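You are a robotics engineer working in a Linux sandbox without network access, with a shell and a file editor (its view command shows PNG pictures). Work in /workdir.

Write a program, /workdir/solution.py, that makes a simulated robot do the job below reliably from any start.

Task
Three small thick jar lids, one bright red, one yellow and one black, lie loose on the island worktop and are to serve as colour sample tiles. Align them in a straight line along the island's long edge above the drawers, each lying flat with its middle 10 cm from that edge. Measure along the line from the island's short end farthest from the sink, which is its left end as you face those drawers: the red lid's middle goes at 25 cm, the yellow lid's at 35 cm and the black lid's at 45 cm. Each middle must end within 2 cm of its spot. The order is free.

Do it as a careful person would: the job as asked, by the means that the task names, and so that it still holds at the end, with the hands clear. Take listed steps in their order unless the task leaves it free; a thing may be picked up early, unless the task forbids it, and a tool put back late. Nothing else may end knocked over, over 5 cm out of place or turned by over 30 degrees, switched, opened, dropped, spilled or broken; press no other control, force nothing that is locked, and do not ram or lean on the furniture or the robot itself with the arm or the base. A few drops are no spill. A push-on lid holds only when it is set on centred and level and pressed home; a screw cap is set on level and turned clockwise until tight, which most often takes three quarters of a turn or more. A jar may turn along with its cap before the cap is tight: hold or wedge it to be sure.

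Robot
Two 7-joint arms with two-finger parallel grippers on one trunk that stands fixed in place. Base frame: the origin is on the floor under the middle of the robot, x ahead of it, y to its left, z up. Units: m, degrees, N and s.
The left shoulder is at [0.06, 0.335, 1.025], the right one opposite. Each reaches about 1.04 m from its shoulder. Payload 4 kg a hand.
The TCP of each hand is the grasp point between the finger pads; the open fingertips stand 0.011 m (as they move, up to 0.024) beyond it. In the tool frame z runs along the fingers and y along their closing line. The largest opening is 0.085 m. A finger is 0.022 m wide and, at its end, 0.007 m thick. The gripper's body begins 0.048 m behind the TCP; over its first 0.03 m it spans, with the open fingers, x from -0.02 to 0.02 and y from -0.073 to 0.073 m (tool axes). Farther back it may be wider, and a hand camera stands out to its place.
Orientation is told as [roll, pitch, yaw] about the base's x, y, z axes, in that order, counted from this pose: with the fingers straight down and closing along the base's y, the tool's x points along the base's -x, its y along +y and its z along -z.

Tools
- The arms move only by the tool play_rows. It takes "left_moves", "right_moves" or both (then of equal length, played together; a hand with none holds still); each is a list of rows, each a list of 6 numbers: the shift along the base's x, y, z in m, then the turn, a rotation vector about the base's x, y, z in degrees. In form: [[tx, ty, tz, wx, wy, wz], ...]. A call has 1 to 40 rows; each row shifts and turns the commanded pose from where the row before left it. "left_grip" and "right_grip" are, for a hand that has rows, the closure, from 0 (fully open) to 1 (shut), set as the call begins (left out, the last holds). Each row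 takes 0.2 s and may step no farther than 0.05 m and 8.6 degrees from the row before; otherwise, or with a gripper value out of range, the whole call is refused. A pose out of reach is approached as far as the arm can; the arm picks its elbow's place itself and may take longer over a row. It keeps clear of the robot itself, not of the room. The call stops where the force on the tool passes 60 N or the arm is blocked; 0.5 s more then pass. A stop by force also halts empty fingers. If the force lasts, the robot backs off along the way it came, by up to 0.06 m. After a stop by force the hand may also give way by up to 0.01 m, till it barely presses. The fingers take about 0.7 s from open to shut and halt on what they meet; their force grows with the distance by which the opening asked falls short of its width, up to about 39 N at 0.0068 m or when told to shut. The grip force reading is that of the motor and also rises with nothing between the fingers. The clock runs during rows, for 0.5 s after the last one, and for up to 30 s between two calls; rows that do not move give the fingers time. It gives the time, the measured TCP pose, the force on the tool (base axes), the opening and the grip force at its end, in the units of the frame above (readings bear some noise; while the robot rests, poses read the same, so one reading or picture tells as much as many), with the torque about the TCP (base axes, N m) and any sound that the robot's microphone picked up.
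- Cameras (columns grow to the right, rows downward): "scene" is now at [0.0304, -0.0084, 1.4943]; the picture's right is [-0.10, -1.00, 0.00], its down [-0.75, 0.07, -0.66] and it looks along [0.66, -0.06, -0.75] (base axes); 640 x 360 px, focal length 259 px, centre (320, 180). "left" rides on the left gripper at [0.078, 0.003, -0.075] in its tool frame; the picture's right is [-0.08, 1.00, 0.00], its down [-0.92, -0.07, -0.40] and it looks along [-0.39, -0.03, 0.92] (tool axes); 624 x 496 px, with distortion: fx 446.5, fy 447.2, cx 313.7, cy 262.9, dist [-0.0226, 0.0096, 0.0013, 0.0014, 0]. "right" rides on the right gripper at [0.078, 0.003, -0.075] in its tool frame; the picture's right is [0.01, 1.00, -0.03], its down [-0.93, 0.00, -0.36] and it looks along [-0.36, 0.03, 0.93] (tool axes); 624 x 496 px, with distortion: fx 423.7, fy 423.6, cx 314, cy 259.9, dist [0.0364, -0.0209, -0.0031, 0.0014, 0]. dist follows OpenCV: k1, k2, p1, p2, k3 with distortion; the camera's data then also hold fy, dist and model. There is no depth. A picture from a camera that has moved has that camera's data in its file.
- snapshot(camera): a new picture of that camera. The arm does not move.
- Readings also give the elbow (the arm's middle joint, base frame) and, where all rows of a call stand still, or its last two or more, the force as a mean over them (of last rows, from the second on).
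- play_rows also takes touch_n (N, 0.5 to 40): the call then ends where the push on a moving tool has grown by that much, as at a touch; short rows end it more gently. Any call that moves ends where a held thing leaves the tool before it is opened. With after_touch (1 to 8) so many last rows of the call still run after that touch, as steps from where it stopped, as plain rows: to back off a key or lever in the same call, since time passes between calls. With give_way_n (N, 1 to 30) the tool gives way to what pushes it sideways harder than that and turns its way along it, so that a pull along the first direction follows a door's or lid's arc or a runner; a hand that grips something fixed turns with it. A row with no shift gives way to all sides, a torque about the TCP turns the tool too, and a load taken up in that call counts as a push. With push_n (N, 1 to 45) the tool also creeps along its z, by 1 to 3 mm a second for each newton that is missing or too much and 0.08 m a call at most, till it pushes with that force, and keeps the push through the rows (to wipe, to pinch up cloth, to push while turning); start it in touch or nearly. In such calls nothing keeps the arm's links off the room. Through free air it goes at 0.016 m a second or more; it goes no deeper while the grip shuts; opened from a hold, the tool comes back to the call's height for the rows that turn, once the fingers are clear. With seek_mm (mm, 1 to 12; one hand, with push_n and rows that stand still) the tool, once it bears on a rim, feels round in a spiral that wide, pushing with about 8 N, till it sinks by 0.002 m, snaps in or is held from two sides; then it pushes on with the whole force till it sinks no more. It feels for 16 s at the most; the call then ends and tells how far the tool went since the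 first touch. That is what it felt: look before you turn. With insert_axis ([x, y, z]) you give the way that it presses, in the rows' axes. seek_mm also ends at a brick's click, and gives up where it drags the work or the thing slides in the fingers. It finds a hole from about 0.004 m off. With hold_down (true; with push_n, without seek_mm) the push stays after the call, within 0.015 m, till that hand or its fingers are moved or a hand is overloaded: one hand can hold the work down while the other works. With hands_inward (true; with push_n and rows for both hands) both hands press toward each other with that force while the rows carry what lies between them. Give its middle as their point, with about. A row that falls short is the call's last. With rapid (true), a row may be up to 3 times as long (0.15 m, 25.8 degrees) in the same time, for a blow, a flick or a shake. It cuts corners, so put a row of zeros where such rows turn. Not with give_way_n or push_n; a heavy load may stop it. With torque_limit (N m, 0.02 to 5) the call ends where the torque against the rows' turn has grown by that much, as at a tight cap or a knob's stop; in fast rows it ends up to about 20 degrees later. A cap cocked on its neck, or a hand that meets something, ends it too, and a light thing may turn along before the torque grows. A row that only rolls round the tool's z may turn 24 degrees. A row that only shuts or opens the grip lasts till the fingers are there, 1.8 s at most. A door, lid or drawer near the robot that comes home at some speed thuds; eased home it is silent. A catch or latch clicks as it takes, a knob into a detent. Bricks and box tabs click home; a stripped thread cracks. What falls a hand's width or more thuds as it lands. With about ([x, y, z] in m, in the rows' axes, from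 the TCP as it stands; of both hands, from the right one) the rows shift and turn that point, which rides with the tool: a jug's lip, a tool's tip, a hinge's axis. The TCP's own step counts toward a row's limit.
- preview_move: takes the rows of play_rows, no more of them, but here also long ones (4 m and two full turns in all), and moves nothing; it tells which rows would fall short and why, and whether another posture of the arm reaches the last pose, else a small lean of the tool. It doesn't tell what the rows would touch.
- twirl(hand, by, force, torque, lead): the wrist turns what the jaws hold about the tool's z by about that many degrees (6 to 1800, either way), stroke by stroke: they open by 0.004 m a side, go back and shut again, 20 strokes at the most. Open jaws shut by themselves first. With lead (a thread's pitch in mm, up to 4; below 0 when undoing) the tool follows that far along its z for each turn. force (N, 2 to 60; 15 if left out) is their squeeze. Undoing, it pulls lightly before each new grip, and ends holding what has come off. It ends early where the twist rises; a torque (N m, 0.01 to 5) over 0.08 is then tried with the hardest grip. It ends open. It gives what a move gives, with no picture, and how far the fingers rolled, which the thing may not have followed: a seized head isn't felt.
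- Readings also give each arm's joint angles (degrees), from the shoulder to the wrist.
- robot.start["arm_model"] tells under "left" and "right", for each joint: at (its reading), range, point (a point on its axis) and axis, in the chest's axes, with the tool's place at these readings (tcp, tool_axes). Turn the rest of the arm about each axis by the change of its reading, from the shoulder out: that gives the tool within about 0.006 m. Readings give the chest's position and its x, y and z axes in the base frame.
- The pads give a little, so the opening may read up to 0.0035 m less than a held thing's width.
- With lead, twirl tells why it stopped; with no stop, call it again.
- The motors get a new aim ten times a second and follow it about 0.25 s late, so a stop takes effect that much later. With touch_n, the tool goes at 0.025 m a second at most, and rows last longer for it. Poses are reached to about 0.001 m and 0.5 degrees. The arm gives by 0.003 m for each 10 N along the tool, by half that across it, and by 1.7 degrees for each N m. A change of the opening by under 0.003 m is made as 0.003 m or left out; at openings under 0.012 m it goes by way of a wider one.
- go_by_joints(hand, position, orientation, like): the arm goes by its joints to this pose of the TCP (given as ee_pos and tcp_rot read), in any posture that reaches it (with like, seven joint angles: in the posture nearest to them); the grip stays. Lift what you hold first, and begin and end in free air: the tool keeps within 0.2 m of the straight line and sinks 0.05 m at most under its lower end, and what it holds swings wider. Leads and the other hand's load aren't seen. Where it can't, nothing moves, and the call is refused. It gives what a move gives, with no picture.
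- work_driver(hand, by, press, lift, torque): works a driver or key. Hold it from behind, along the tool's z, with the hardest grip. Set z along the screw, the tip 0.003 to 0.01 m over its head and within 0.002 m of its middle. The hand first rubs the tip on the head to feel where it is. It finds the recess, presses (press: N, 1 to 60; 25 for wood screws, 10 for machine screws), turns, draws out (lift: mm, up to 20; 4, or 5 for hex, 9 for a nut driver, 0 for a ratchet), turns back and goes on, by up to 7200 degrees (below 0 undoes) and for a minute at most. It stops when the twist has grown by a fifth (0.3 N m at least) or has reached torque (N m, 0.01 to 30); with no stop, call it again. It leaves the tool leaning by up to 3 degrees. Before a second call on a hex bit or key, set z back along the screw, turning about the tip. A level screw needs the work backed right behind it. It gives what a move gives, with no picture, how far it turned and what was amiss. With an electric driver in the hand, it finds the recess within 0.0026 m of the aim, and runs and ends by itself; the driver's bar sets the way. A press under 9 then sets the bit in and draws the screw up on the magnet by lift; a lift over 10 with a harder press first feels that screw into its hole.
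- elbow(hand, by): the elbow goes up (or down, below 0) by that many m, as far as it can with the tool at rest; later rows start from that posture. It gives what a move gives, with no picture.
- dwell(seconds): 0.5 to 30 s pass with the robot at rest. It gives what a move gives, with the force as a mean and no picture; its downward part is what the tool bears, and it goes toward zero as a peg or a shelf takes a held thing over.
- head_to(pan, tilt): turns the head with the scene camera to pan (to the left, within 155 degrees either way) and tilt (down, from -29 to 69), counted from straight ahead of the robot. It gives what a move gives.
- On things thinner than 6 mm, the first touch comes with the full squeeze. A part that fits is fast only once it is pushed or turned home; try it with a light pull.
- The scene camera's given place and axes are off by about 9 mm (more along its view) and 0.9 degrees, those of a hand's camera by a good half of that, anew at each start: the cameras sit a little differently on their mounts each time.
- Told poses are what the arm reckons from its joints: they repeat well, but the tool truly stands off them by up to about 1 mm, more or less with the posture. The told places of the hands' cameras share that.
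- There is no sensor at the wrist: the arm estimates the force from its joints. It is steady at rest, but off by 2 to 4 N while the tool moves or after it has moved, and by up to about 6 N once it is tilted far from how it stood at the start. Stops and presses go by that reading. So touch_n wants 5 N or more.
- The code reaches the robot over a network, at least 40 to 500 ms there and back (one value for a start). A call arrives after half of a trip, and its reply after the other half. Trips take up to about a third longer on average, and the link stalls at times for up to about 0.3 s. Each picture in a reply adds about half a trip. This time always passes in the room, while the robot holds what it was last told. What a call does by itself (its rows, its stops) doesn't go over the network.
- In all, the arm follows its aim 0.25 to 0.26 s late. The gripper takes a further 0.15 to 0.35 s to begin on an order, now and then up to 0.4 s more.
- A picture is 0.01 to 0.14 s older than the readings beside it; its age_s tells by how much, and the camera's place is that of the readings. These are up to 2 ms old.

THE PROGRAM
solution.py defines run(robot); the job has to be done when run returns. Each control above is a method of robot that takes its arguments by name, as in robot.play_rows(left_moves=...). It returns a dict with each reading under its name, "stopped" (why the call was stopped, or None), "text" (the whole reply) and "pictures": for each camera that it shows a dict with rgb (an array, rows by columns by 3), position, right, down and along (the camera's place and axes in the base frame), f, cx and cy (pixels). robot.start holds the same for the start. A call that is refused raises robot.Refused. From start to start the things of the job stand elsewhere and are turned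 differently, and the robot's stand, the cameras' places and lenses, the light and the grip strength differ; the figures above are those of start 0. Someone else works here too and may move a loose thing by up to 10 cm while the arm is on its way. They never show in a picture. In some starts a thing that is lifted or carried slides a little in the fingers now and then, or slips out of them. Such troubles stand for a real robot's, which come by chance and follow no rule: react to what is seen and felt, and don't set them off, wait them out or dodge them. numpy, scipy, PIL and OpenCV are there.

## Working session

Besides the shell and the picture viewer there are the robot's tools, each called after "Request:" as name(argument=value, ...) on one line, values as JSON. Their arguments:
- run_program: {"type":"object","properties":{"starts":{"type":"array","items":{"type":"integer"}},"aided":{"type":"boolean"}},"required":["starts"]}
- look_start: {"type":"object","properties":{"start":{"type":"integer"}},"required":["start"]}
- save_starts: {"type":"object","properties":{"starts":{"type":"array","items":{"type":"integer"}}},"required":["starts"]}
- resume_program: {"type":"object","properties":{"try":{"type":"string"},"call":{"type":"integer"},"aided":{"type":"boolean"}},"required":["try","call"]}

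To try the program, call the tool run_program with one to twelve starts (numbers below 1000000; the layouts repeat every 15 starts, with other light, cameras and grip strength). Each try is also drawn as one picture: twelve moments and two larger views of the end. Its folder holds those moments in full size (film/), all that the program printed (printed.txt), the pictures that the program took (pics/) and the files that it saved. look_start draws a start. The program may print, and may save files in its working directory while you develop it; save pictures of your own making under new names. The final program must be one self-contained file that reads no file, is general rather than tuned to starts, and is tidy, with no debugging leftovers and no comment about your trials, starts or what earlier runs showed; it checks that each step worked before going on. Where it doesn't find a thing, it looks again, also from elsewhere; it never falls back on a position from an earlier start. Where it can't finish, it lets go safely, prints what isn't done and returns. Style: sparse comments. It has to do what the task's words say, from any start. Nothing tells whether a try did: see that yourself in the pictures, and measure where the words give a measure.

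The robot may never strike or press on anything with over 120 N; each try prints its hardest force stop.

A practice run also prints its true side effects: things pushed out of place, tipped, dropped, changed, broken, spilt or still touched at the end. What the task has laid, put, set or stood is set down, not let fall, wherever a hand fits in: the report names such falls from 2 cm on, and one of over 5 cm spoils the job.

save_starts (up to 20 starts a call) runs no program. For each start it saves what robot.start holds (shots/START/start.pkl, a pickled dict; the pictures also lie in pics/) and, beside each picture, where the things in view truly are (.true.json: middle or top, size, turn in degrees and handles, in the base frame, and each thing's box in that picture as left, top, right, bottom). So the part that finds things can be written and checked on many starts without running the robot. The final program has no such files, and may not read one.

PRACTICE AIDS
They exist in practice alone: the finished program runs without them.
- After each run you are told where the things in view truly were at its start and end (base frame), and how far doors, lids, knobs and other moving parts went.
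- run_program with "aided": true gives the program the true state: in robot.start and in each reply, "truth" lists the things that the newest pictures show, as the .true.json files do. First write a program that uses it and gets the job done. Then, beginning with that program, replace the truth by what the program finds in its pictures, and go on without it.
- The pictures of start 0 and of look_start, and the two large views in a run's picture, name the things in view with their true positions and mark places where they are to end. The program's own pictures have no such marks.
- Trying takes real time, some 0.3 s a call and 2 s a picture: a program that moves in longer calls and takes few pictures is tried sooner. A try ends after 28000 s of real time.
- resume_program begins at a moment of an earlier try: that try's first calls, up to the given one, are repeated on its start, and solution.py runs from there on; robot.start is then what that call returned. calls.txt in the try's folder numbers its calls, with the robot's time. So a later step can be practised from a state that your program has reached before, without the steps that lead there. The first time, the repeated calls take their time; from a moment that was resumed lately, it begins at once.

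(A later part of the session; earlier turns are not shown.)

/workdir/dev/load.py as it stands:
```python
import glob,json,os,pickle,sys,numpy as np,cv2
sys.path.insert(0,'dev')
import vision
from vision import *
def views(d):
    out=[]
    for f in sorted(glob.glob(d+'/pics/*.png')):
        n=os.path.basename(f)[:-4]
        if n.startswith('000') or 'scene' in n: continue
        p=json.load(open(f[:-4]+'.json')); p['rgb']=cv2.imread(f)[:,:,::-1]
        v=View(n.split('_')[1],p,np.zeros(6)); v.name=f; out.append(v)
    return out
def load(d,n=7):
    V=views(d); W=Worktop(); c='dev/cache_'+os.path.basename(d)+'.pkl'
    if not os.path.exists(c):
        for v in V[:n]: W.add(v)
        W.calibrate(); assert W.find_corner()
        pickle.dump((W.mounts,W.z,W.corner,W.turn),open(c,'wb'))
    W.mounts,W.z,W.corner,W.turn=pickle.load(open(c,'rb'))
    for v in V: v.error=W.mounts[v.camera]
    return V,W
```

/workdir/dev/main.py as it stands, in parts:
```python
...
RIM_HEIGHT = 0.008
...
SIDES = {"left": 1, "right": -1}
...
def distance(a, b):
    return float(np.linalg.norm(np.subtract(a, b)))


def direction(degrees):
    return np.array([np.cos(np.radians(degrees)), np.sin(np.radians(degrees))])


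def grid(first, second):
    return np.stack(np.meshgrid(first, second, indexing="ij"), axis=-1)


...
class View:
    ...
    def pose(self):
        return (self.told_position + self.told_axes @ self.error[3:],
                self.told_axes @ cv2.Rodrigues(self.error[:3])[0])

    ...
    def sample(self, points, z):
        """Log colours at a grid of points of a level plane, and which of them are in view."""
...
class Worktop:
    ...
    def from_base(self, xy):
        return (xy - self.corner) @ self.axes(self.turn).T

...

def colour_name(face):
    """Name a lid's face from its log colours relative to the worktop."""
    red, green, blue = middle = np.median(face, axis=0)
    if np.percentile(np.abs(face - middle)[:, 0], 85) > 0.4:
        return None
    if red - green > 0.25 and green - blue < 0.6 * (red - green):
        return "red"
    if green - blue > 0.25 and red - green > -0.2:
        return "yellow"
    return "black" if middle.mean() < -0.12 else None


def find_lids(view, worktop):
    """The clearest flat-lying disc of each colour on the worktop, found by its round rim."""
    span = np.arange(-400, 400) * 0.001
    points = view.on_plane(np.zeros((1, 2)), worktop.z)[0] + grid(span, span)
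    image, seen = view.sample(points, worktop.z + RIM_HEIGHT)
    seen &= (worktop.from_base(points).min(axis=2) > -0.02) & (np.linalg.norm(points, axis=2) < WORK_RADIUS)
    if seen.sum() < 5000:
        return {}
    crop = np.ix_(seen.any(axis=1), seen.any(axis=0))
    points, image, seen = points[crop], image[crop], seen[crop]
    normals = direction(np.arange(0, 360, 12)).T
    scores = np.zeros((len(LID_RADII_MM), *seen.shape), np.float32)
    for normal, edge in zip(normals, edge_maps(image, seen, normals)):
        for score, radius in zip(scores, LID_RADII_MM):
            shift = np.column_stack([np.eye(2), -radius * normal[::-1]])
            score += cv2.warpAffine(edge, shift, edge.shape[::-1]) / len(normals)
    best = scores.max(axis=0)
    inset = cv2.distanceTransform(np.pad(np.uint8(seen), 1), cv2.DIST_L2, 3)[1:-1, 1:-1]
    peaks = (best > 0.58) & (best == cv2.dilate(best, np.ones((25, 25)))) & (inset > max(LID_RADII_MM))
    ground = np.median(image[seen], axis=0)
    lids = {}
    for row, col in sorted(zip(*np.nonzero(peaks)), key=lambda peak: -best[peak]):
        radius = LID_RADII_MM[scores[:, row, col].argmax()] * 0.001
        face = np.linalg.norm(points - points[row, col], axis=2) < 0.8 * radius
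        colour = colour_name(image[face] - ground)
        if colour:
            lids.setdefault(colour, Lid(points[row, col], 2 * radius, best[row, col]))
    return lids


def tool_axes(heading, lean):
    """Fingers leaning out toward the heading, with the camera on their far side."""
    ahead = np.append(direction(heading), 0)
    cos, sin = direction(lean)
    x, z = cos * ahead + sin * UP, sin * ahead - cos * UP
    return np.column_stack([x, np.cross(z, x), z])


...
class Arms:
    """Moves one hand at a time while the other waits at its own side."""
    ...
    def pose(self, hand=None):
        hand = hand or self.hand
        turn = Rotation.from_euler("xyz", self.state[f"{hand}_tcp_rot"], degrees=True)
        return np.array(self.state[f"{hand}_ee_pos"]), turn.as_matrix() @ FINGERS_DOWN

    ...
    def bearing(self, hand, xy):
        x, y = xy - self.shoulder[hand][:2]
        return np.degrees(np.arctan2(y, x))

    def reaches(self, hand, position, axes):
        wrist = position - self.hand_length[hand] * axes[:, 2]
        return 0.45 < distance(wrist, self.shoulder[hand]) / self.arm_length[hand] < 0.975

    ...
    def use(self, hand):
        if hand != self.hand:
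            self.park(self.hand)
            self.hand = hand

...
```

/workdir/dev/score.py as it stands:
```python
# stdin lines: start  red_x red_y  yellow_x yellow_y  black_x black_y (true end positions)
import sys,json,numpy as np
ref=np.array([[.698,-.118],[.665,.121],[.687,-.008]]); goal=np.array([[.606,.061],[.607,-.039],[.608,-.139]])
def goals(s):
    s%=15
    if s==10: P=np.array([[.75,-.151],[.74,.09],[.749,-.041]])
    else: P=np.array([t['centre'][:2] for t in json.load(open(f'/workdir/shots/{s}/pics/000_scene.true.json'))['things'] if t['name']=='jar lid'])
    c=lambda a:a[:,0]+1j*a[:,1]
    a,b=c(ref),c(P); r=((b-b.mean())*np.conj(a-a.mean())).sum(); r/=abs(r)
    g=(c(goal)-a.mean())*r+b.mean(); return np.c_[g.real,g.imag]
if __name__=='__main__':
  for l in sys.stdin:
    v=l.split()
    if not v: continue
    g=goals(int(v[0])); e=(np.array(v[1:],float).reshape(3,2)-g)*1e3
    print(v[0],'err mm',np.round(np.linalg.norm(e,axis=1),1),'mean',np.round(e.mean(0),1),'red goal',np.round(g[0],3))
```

View /workdir/dev/m.png

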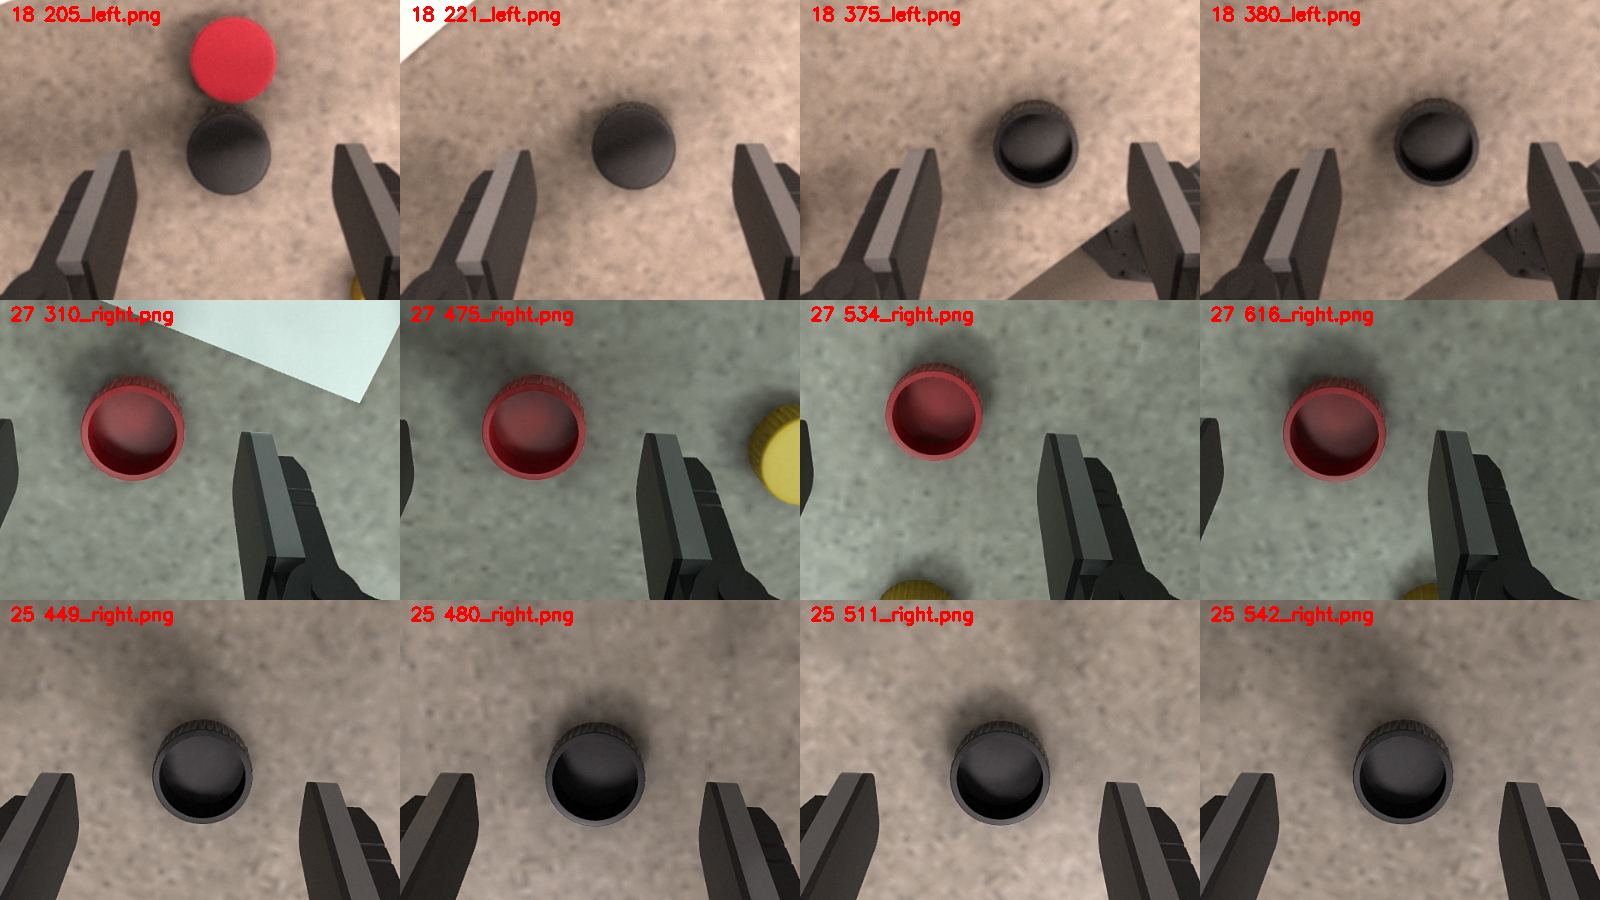

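```bash
cd /workdir && sed -i 's/^import vision/import main/; s/^from vision import \*/from main import */' dev/load.py && python - <<'E'
import re
s=open('dev/load.py').read()
s=s.replace("sorted(glob.glob(d+'/pics/*.png'))","sorted(glob.glob(d+'/pics/*.png'),key=lambda f:int(os.path.basename(f).split('_')[0]))")
open('dev/load.py','w').write(s)
s=open('dev/main.py').read()
old=s[s.index('def colour_name'):s.index('def find_lids')]
new='''def colour_name(face):
    """Name a lid's face from its log colours relative to the worktop."""
    red, green, blue = face.T
    is_red = (red - green > 0.25) & (green - blue < 0.6 * (red - green))
    is_yellow = (green - blue > 0.25) & (red - green > -0.2) & ~is_red
    is_black = (face.mean(axis=1) < -0.12) & ~is_red & ~is_yellow
    share, name = max((is_red.mean(), "red"), (is_yellow.mean(), "yellow"), (is_black.mean(), "black"))
    return name if share > 0.6 else None


'''
open('dev/main.py','w').write(s.replace(old,new))
E
cat > dev/t7.py <<'E'
import sys; sys.path.insert(0,'dev')
from load import *
from multiprocessing import Pool
def one(d):
    cv2.setNumThreads(1)
    try: V,W=load(d,8 if '003_' in d else 7)
    except Exception as e: print(d,'ERR',repr(e)); return []
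    out=[]
    for v in V:
        for c,l in find_lids(v,W).items():
            pos=v.pose()[0]; away=l.xy-pos[:2]; h=np.degrees(np.arctan2(away[1],away[0]))
            sp=np.arange(-48,48)*.0005
            im,_=v.sample(l.xy+grid(sp,sp)@np.array([direction(h),direction(h+90)]),W.z+RIM_HEIGHT)
            out.append(dict(name=v.name,c=c,uv=W.from_base(l.xy),d=l.diameter,dist=distance(pos,[*l.xy,W.z]),ang=np.degrees(np.arctan2(np.linalg.norm(away),pos[2]-W.z)),im=im,lid=l._asdict()))
    return out
if __name__=='__main__':
    ds=sorted(sum((glob.glob('runs/'+p) for p in sys.argv[2:]),[]))
    R=sum(Pool(6).map(one,ds,1),[])
    pickle.dump(R,open(sys.argv[1],'wb')); print(len(R))
E
nproc; time python dev/t7.py dev/dets.pkl '003_*' '004_*' '005_*' '006_*'
```

```text
2
1337
real	2m4.895s
user	3m55.663s
sys	0m8.676s
```

```bash
cd /workdir && cat > dev/t8.py <<'E'
import pickle,numpy as np,cv2,sys
R=pickle.load(open('dev/dets.pkl','rb'))
def tile(r,t=''):
    im=np.exp(r['im'])-8; im=np.uint8(np.clip(255*(np.clip(im,0,255)/255)**.7,0,255))[...,::-1].copy()
    cv2.putText(im,t,(1,10),0,.35,(255,255,0),1); return im
def sheet(T,n=17,f='dev/m.png'):
    T=list(T)
    while len(T)%n: T.append(T[0]*0)
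    cv2.imwrite(f,np.vstack([np.hstack(T[i:i+n]) for i in range(0,len(T),n)]))
if __name__=='__main__':
    S=[r for r in R if '006_' in r['name']]
    print(len(S)); S=S[::max(1,len(S)//204)][:221]
    S.sort(key=lambda r:r['dist'])
    sheet(tile(r,'%d %d d%d'%(r['dist']*100,r['ang'],r['d']*1000)) for r in S)
E
python dev/t8.py
```

```text
797
```

View /workdir/dev/m.png

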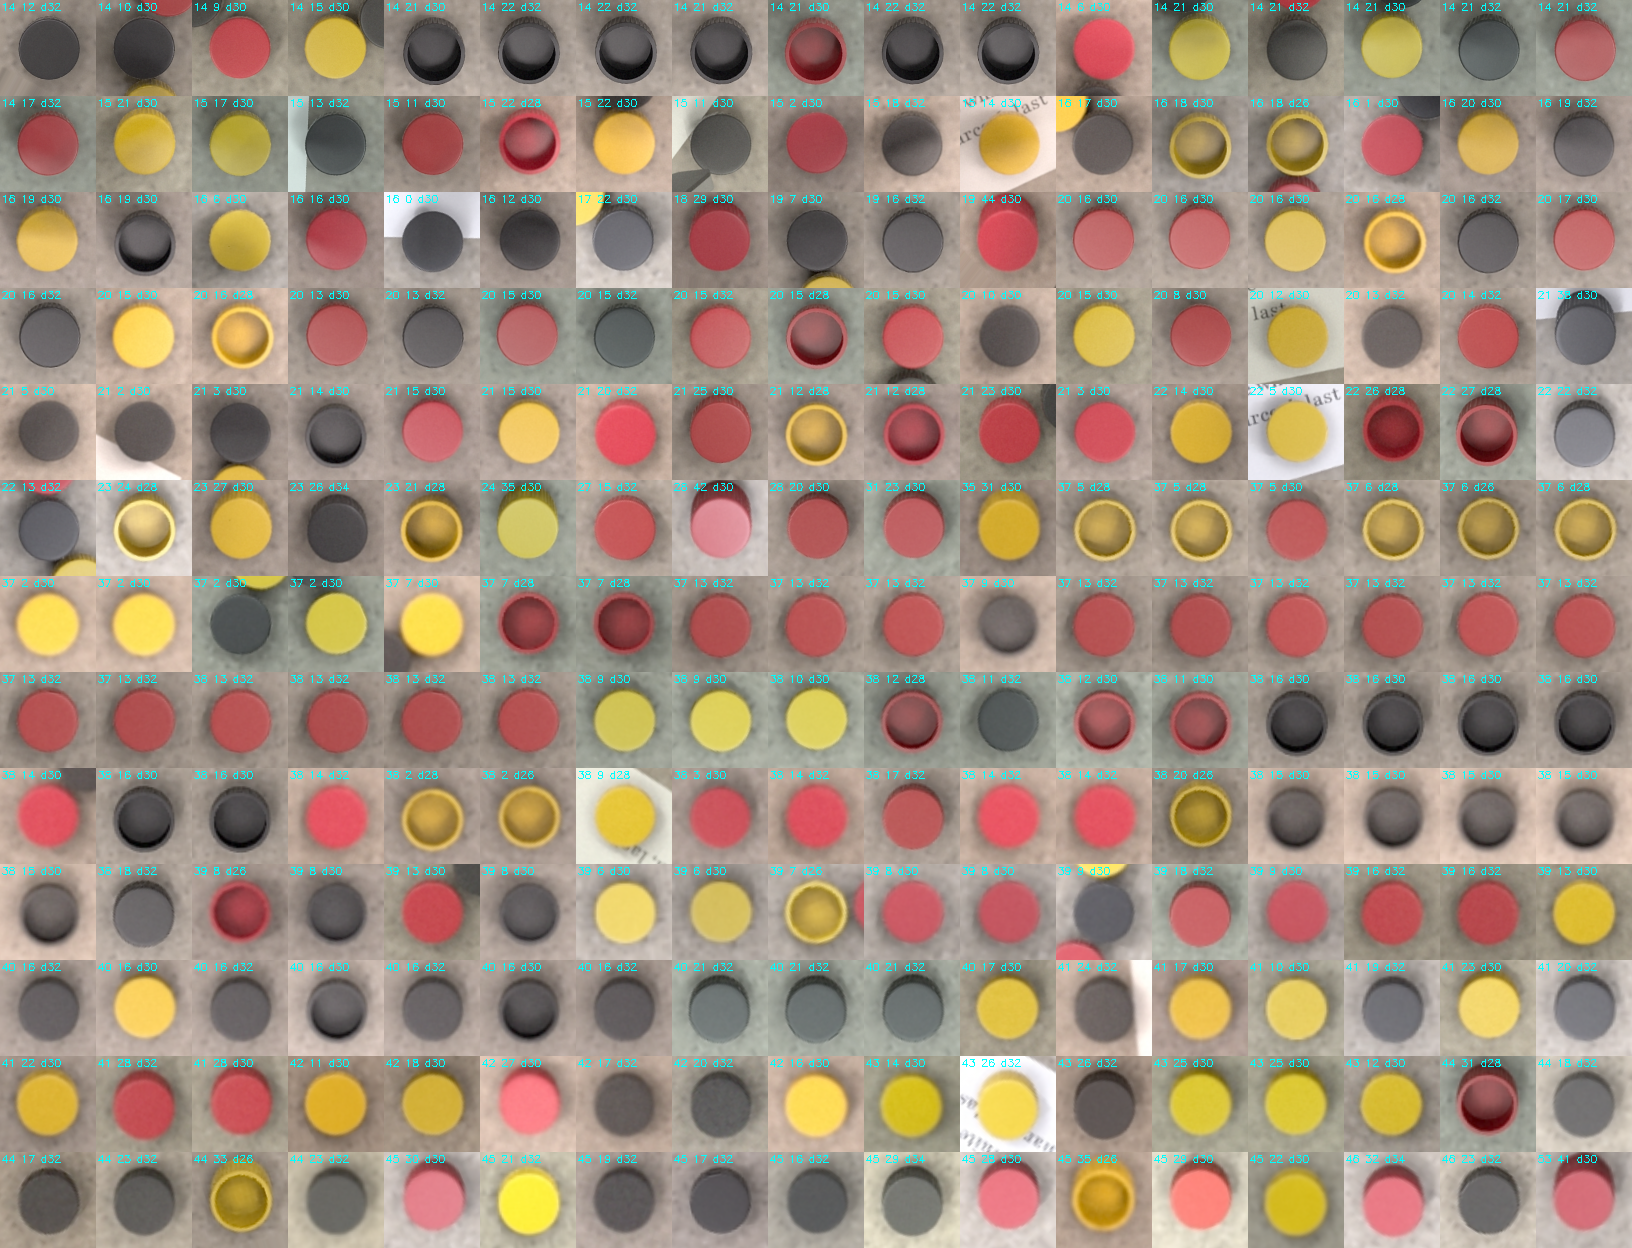

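```bash
cd /workdir && cat > dev/t9.py <<'E'
import sys; sys.path.insert(0,'dev')
from t8 import *
from scipy.ndimage import map_coordinates as mc
def feats(r):
    g=r['im'][...,:2].mean(2) if r['c']!='red' else r['im'][...,0]
    g=r['im'][...,0]
    sp=np.arange(-48,48)*.5; X,Y=np.meshgrid(sp,sp,indexing='ij'); rr=np.hypot(X,Y)
    m=rr<12; A=np.c_[np.ones(m.sum()),X[m],Y[m]]
    a=(g[m]-A@np.linalg.lstsq(A,g[m],rcond=None)[0]).std()
    b=g[rr<5].mean()-np.median(g[(rr>9.5)&(rr<12)])
    th=np.radians(np.arange(-90,91,15))[:,None]; ra=np.arange(0,14.1,.5)[None]
    P=mc(g,[48+2*ra*np.cos(th),48+2*ra*np.sin(th)],order=1)
    # dip: darker than something inside and something outside
    dip=np.minimum(np.maximum.accumulate(P,1),np.maximum.accumulate(P[:,::-1],1)[:,::-1])-P
    c=np.median(dip[:,:25].max(1))
    return a,b,c
F=np.array([feats(r) for r in R])
import matplotlib; matplotlib.use('Agg'); import matplotlib.pyplot as p
f,ax=p.subplots(1,3,figsize=(16,6))
for i in range(3): ax[i].scatter([r['dist'] for r in R],F[:,i],c=[{'yellow':'y'}.get(r['c'],r['c']) for r in R],s=8); ax[i].set_ylim(-.05 if i else 0,.4 if i else .2)
p.savefig('dev/m_a.png')
E
python dev/t9.py
```

```text
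Traceback (most recent call last):
  File "/workdir/dev/t9.py", line 18, in <module>
    import matplotlib; matplotlib.use('Agg'); import matplotlib.pyplot as p
    ^^^^^^^^^^^^^^^^^
ModuleNotFoundError: No module named 'matplotlib'
```

View /workdir/dev/m_a.png

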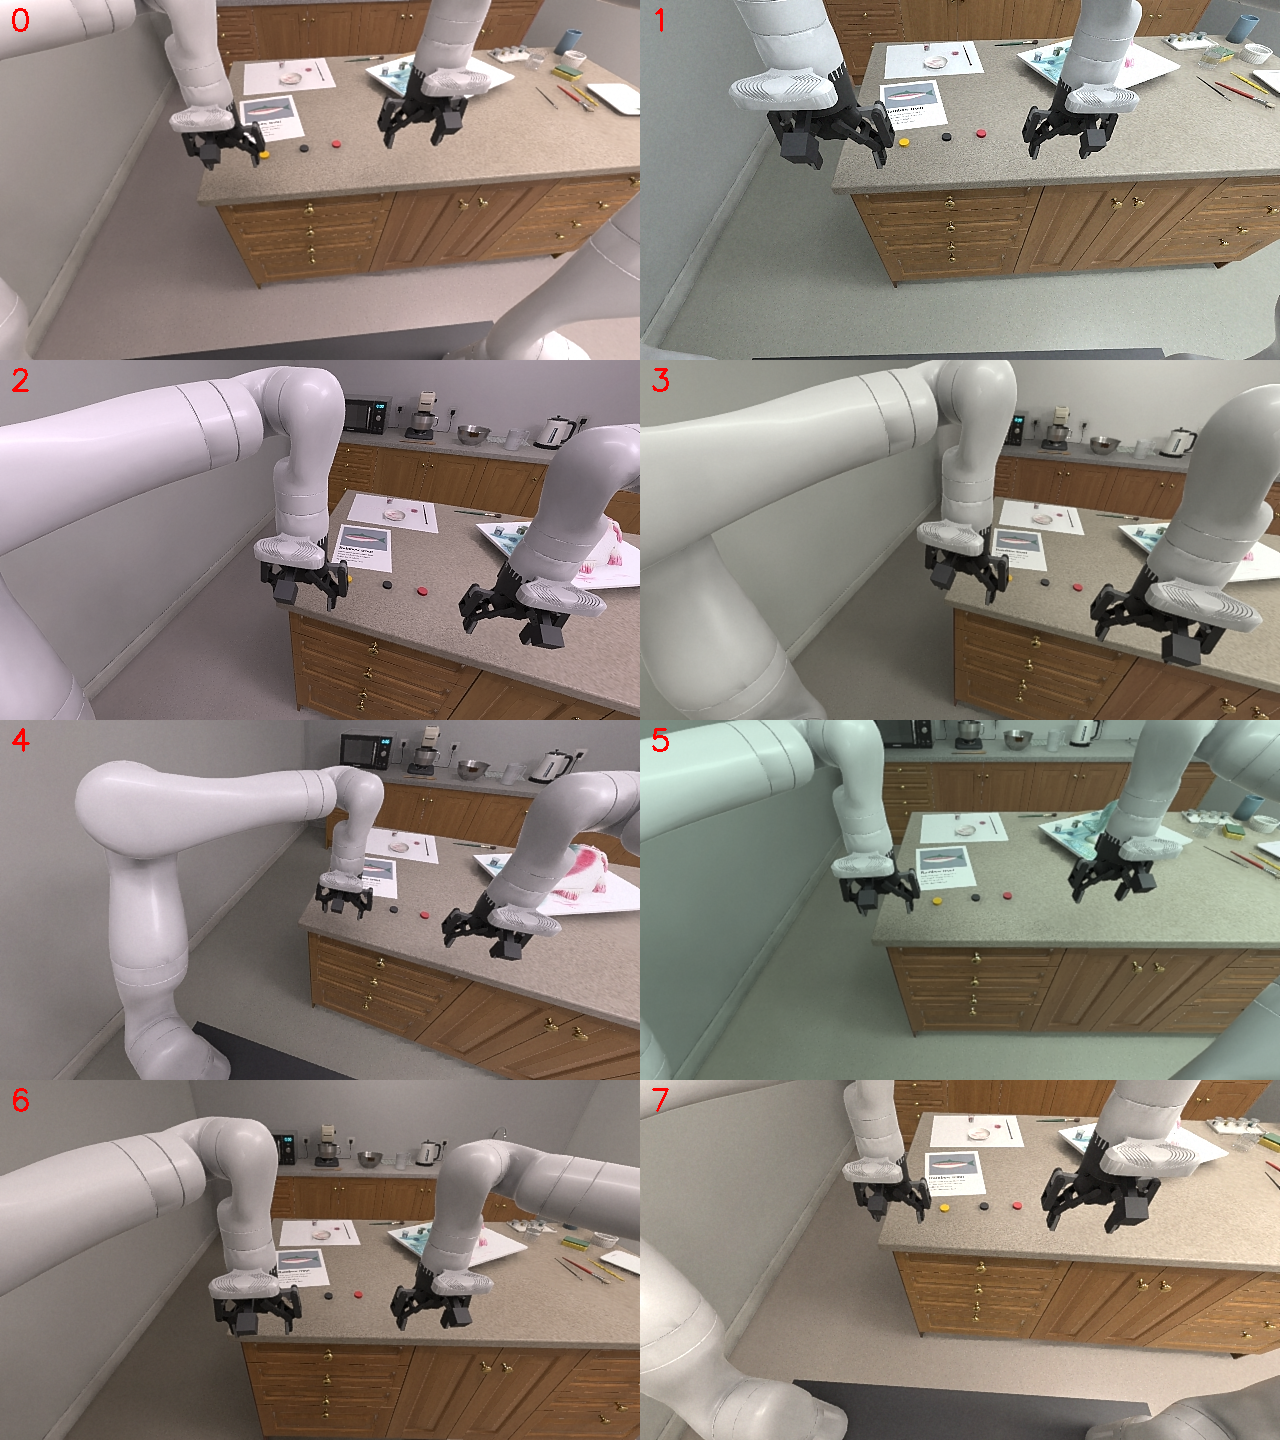

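```bash
cd /workdir && sed -i '/matplotlib/,$d' dev/t9.py && cat >> dev/t9.py <<'E'
D=np.array([r['dist'] for r in R])
for i,n in enumerate('abc'):
    for m,t in ((D<.26,'near'),(D>=.26,'far ')):
        print(n,t,np.histogram(np.clip(F[m,i],0,.295),np.arange(0,.301,.01))[0])
o=np.argsort(F[:,0]); k=np.searchsorted(F[o,0],.06)
sheet(tile(R[i],'%d %d %d|%d'%(*(F[i]*100),R[i]['ang'])) for i in o[k-51:k+51])
E
python dev/t9.py
```

```text
a near [126  60  47  55  45  14   9   5   0   1   1   0   4   0   2  16   8   9
   6  16   1   3   0   0   0   1   1   0   1  19]
a far  [448 158  98  33   8   6   0   0   2   6  14  21  30  42  21   0   0   0
   0   0   0   0   0   0   0   0   0   0   0   0]
b near [344  15   2   0   0   3   0   2   0   0   1   0   0   0   0   0   0   0
   0   0   0   0   0   2   0   1   0   0   0  80]
b far  [737  13   1   0   0   0   0   0   0   0   0   0   0   2   1   0   0   1
   7   2   1   4   5   5   8   8   9   8   7  68]
c near [ 56 157  65  32  33  17   6   8   2   0   1   4   1   2   2   2   0   2
   3   2   0   0   4   1   1   2   1   2   0  44]
c far  [234 284 104  50  32  20  26  13   3   4   2   2   2   1   2   0   4   4
   4   4   2   8   7   2   3   5   6   2   3  54]
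```

View /workdir/dev/m.png

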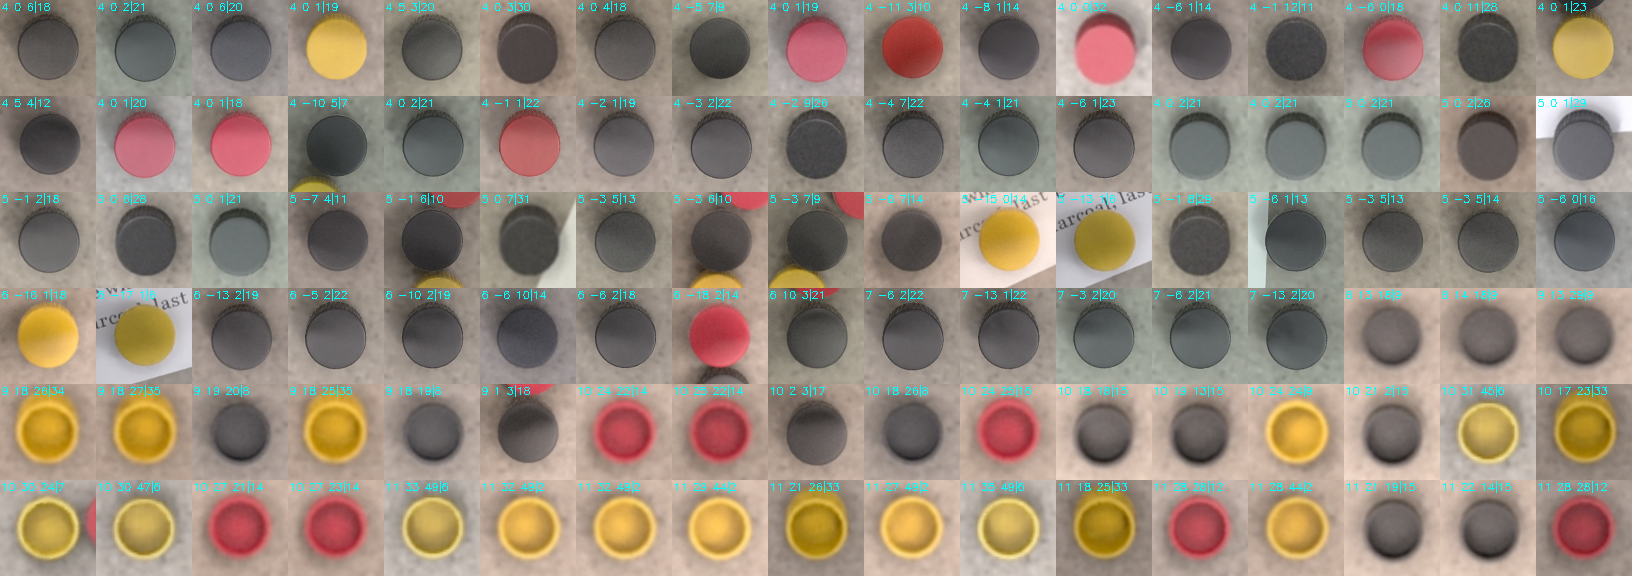

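```bash
cd /workdir && cat >> dev/t9.py <<'E'
H=F[:,1]>.12
sp=np.arange(-48,48)*.5; X,Y=np.meshgrid(sp,sp,indexing='ij'); rr=np.hypot(X,Y)
for lo,hi in ((9.5,12),(10,12.5),(9,12)):
  for pc in (50,65,75,85):
    f=np.array([r['im'][...,0][rr<5].mean()-np.percentile(r['im'][...,0][(rr>lo)&(rr<hi)],pc) for r in R])
    print(lo,hi,pc,*[(t,np.round(np.sort(f[m&~H])[-3:],3).tolist(),np.round(np.sort(f[m&H])[:3],3).tolist()) for m,t in ((D<.26,'near'),(D>=.26,'far '))])
print(np.unique([round(r['d']*1e3) for r,h in zip(R,H) if h],return_counts=True),np.unique([round(r['d']*1e3) for r,h in zip(R,H) if not h],return_counts=True))
E
python dev/t9.py | tail -14; grep -h -o '"name": "jar lid", "centre": [^s]*"size": [^y]*' shots/*/pics/000_scene.true.json | sed 's/.*size//' | sort | uniq -c
```

```text
   4   4   2   8   7   2   3   5   6   2   3  54]
9.5 12 50 ('near', [0.07100000232458115, 0.0729999989271164, 0.10599999874830246], [0.23600000143051147, 0.2370000034570694, 0.2529999911785126]) ('far ', [0.017000000923871994, 0.017000000923871994, 0.027000000700354576], [0.13699999451637268, 0.13899999856948853, 0.14000000059604645])
9.5 12 65 ('near', [0.004000000189989805, 0.007000000216066837, 0.01600000075995922], [0.0820000022649765, 0.08699999749660492, 0.09200000017881393]) ('far ', [0.004000000189989805, 0.004999999888241291, 0.007000000216066837], [0.05900000035762787, 0.06199999898672104, 0.06300000101327896])
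9.5 12 75 ('near', [0.0020000000949949026, 0.0020000000949949026, 0.003000000026077032], [-0.10400000214576721, -0.032999999821186066, -0.032999999821186066]) ('far ', [0.0020000000949949026, 0.0020000000949949026, 0.0020000000949949026], [-0.032999999821186066, -0.014000000432133675, 0.01600000075995922])
9.5 12 85 ('near', [-0.0020000000949949026, -0.0020000000949949026, -0.0010000000474974513], [-0.17599999904632568, -0.07999999821186066, -0.057999998331069946]) ('far ', [-0.0, 0.0, 0.0010000000474974513], [-0.1459999978542328, -0.08699999749660492, -0.04600000008940697])
10 12.5 50 ('near', [0.08100000023841858, 0.12099999934434891, 0.12999999523162842], [0.1979999989271164, 0.22599999606609344, 0.25]) ('far ', [0.014999999664723873, 0.017000000923871994, 0.027000000700354576], [0.13699999451637268, 0.1420000046491623, 0.14300000667572021])
10 12.5 65 ('near', [0.004000000189989805, 0.007000000216066837, 0.017999999225139618], [0.10100000351667404, 0.10700000077486038, 0.1080000028014183]) ('far ', [0.004999999888241291, 0.006000000052154064, 0.00800000037997961], [0.03799999877810478, 0.061000000685453415, 0.0689999982714653])
10 12.5 75 ('near', [0.0020000000949949026, 0.0020000000949949026, 0.004999999888241291], [-0.09099999815225601, -0.03099999949336052, -0.02800000086426735]) ('far ', [0.0020000000949949026, 0.0020000000949949026, 0.003000000026077032], [-0.06800000369548798, -0.04399999976158142, -0.004000000189989805])
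10 12.5 85 ('near', [-0.0020000000949949026, -0.0020000000949949026, -0.0010000000474974513], [-0.17100000381469727, -0.08799999952316284, -0.07599999755620956]) ('far ', [0.0, 0.0010000000474974513, 0.0010000000474974513], [-0.1599999964237213, -0.12999999523162842, -0.06400000303983688])
9 12 50 ('near', [0.06300000101327896, 0.06800000369548798, 0.10400000214576721], [0.21699999272823334, 0.2460000067949295, 0.2540000081062317]) ('far ', [0.01600000075995922, 0.017000000923871994, 0.02500000037252903], [0.1340000033378601, 0.13500000536441803, 0.13600000739097595])
9 12 65 ('near', [0.004000000189989805, 0.006000000052154064, 0.014000000432133675], [0.07400000095367432, 0.07699999958276749, 0.07800000160932541]) ('far ', [0.004000000189989805, 0.004999999888241291, 0.006000000052154064], [0.061000000685453415, 0.06199999898672104, 0.06400000303983688])
9 12 75 ('near', [0.0010000000474974513, 0.0010000000474974513, 0.003000000026077032], [-0.1080000028014183, -0.03799999877810478, -0.035999998450279236]) ('far ', [0.0010000000474974513, 0.0020000000949949026, 0.0020000000949949026], [-0.03500000014901161, -0.00800000037997961, 0.01899999938905239])
9 12 85 ('near', [-0.0020000000949949026, -0.0020000000949949026, -0.0010000000474974513], [-0.17900000512599945, -0.08699999749660492, -0.0560000017285347]) ('far ', [-0.0, -0.0, 0.0], [-0.14800000190734863, -0.07999999821186066, -0.03200000151991844])
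(array([26, 28, 30, 32]), array([50, 65, 90, 14])) (array([26, 28, 30, 32, 34]), array([ 22,  11, 614, 451,  20]))
     59 ": [0.03, 0.03, 0.011], "
```

```bash
cd /workdir && cat > dev/t10.py <<'E'
import sys; sys.path.insert(0,'dev')
from t8 import *
from scipy.ndimage import map_coordinates as mc
sp=np.arange(-48,48)*.5; X,Y=np.meshgrid(sp,sp,indexing='ij'); rr=np.hypot(X,Y)
H=np.array([r['im'][...,0][rr<5].mean()-np.median(r['im'][...,0][(rr>9.5)&(rr<12)])>.12 for r in R])
D=np.array([r['dist'] for r in R])
th=np.radians(np.arange(0,360,3))[:,None]; ra=np.arange(0,13)[None]
P=[mc(r['im'][...,0],[48+2*ra*np.cos(th),48+2*ra*np.sin(th)],order=1).reshape(12,10,-1).mean(1) for r in R]
for c in (3,5):
 for hi in (12,13):
  for pc in (50,65,75,85):
    f=np.array([p[:,:c].mean()-np.percentile(p[:,7:hi].min(1),pc) for p in P],float)
    print(c,hi,pc,*[(t,np.round(np.sort(f[m&~H])[-3:],3).tolist(),np.round(np.sort(f[m&H])[:3],3).tolist()) for m,t in ((D<.26,'near'),(D>=.26,'far '))])
sheet(tile(r,'%d %s'%(r['d']*1e3,r['name'].split('/')[1].replace('start',''))) for r,h in zip(R,H) if not h and (r['d']<.029 or r['d']>.033))
E
python dev/t10.py
```

```text
3 12 50 ('near', [0.106, 0.12, 0.296], [0.289, 0.341, 0.345]) ('far ', [0.056, 0.066, 0.071], [0.152, 0.156, 0.16])
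3 12 65 ('near', [0.02, 0.021, 0.031], [0.183, 0.225, 0.226]) ('far ', [0.052, 0.056, 0.056], [0.112, 0.112, 0.134])
3 12 75 ('near', [0.008, 0.009, 0.016], [-0.004, 0.07, 0.087]) ('far ', [0.048, 0.049, 0.052], [0.067, 0.071, 0.073])
3 12 85 ('near', [0.005, 0.005, 0.012], [-0.113, 0.027, 0.039]) ('far ', [0.037, 0.047, 0.047], [-0.016, 0.048, 0.049])
3 13 50 ('near', [0.107, 0.151, 0.428], [0.335, 0.345, 0.361]) ('far ', [0.061, 0.072, 0.074], [0.174, 0.177, 0.183])
3 13 65 ('near', [0.025, 0.032, 0.045], [0.192, 0.225, 0.23]) ('far ', [0.055, 0.056, 0.063], [0.133, 0.134, 0.135])
3 13 75 ('near', [0.009, 0.013, 0.016], [0.026, 0.098, 0.111]) ('far ', [0.048, 0.049, 0.052], [0.085, 0.089, 0.089])
3 13 85 ('near', [0.005, 0.006, 0.012], [-0.093, 0.027, 0.039]) ('far ', [0.042, 0.047, 0.047], [-0.016, 0.066, 0.074])
5 12 50 ('near', [0.084, 0.122, 0.294], [0.282, 0.32, 0.329]) ('far ', [0.043, 0.053, 0.056], [0.149, 0.152, 0.153])
5 12 65 ('near', [0.013, 0.02, 0.029], [0.167, 0.2, 0.208]) ('far ', [0.037, 0.041, 0.044], [0.1, 0.109, 0.121])
5 12 75 ('near', [0.007, 0.007, 0.008], [-0.014, 0.033, 0.058]) ('far ', [0.035, 0.035, 0.037], [0.047, 0.058, 0.061])
5 12 85 ('near', [0.004, 0.004, 0.005], [-0.123, -0.001, 0.002]) ('far ', [0.03, 0.032, 0.033], [-0.043, 0.035, 0.037])
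5 13 50 ('near', [0.1, 0.153, 0.426], [0.328, 0.329, 0.34]) ('far ', [0.047, 0.059, 0.059], [0.169, 0.174, 0.176])
5 13 65 ('near', [0.022, 0.03, 0.043], [0.175, 0.2, 0.21]) ('far ', [0.04, 0.044, 0.048], [0.124, 0.126, 0.128])
5 13 75 ('near', [0.008, 0.009, 0.011], [0.016, 0.07, 0.076]) ('far ', [0.035, 0.035, 0.037], [0.073, 0.074, 0.075])
5 13 85 ('near', [0.004, 0.004, 0.006], [-0.103, -0.001, 0.002]) ('far ', [0.03, 0.032, 0.033], [-0.043, 0.035, 0.063])
```

View /workdir/dev/m.png

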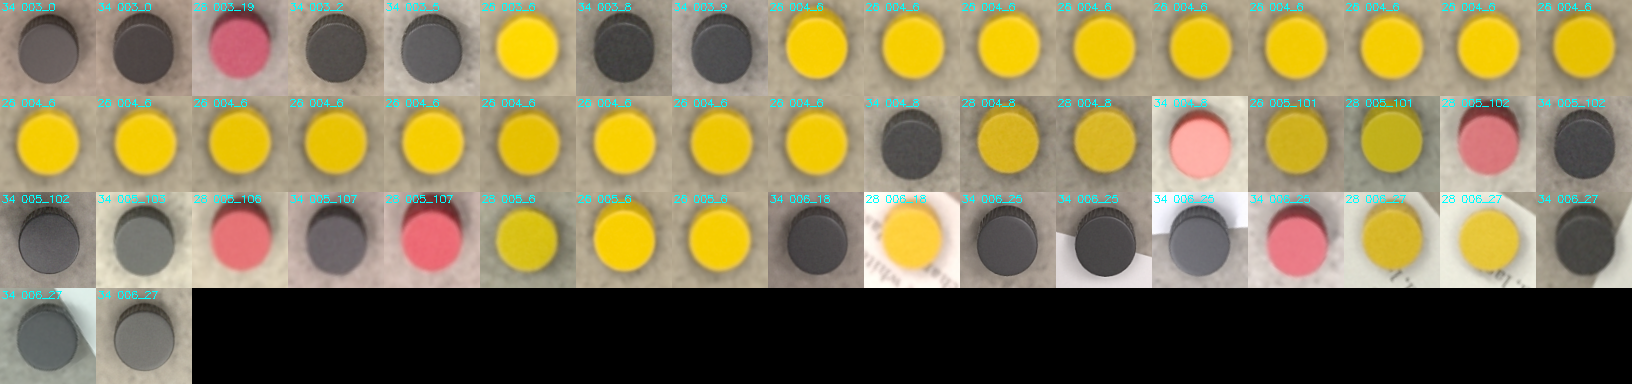

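```bash
cd /workdir && cat > dev/t11.py <<'E'
import sys,pickle; sys.path.insert(0,'dev')
from main import *
from score import goals
class Rb: pass
r=Rb(); r.start=pickle.load(open('shots/0/start.pkl','rb')); A=Arms(r)
print(A.shoulder,A.arm_length,A.hand_length,r.start['arm_model']['left']['range'])
for s in range(15):
    g=goals(s); eu=(g[2]-g[0])/.2; ev=np.array([-eu[1],eu[0]]); c=g[0]-.25*eu-.1*ev
    line=''
    for v in (.07,.1):
      for h in SIDES:
        for u in np.arange(.05,.76,.05):
            xy=c+u*eu+v*ev; ok=[sw for sw in range(0,121,10) if all(A.reaches(h,np.append(xy,.89+.02)-tool_axes(A.bearing(h,xy)+sw,l)@[0,0,.023],tool_axes(A.bearing(h,xy)+sw,l)) for l in (60,30,0,-30))]
            line+='%x'%(ok[0]//10) if ok else '.'
        line+=' '
      line+='| '
    print('%2d'%s,np.round(c,2),line)
E
python dev/t11.py; grep -h -o ' w 0.0[0-3][0-9]*' runs/006_*/moves.txt runs/005_*/moves.txt 2>/dev/null | cut -c1-8 | sort | uniq -c
```

```text
{'left': array([0.0598, 0.3354, 1.0249]), 'right': array([ 0.0636, -0.3261,  1.0249])} {'left': 0.7352200006241165, 'right': 0.7352844303977386} {'left': 0.30950008077543373, 'right': 0.30950016155084636} [[-175.0, 175.0], [-126.0, 126.0], [-175.0, 175.0], [2.0, 145.0], [-175.0, 175.0], [-117.0, 117.0], [-175.0, 175.0]]
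 0 [0.5  0.31] 4435678........ ....87654444444 | 445678......... .....8765544344 | 
 1 [0.53 0.34] 3456789........ ......876655455 | 566789......... .......88776666 | 
 2 [0.56 0.28] 566788......... ....87644444444 | 77789.......... .....8765444444 | 
 3 [0.55 0.33] 55678.......... .......98877788 | 6778........... .........99889. | 
 4 [0.52 0.25] 445678......... ...875344455544 | 56778.......... ...986544444444 | 
 5 [0.55 0.23] 66789.......... ...876534444444 | 788............ ....87654434345 | 
 6 [0.59 0.24] 7789........... ....98765434444 | 89............. .....9876655566 | 
 7 [0.52 0.29] 434678......... ....87644444444 | 556789......... .....8765443344 | 
 8 [0.47 0.38] 54444568....... .....9876544444 | 44445679....... ......987766566 | 
 9 [0.58 0.28] 67788.......... .....8765444444 | 888............ ......876655455 | 
10 [0.6  0.29] 7788........... ......876544444 | 88............. .......87766666 | 
11 [0.56 0.38] 556778......... ........8877777 | 77788.......... .........988888 | 
12 [0.51 0.31] 4435678........ ....87644444444 | 445678......... .....8765444444 | 
13 [0.54 0.3 ] 456789......... .....8876555555 | 66789.......... ......987766667 | 
14 [0.52 0.28] 445678......... ....87654444444 | 56678.......... .....8766555556 | 
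      1  w 0.022
      5  w 0.025
    402  w 0.029
    188  w 0.03
     73  w 0.030
     10  w 0.031
     15  w 0.032
```

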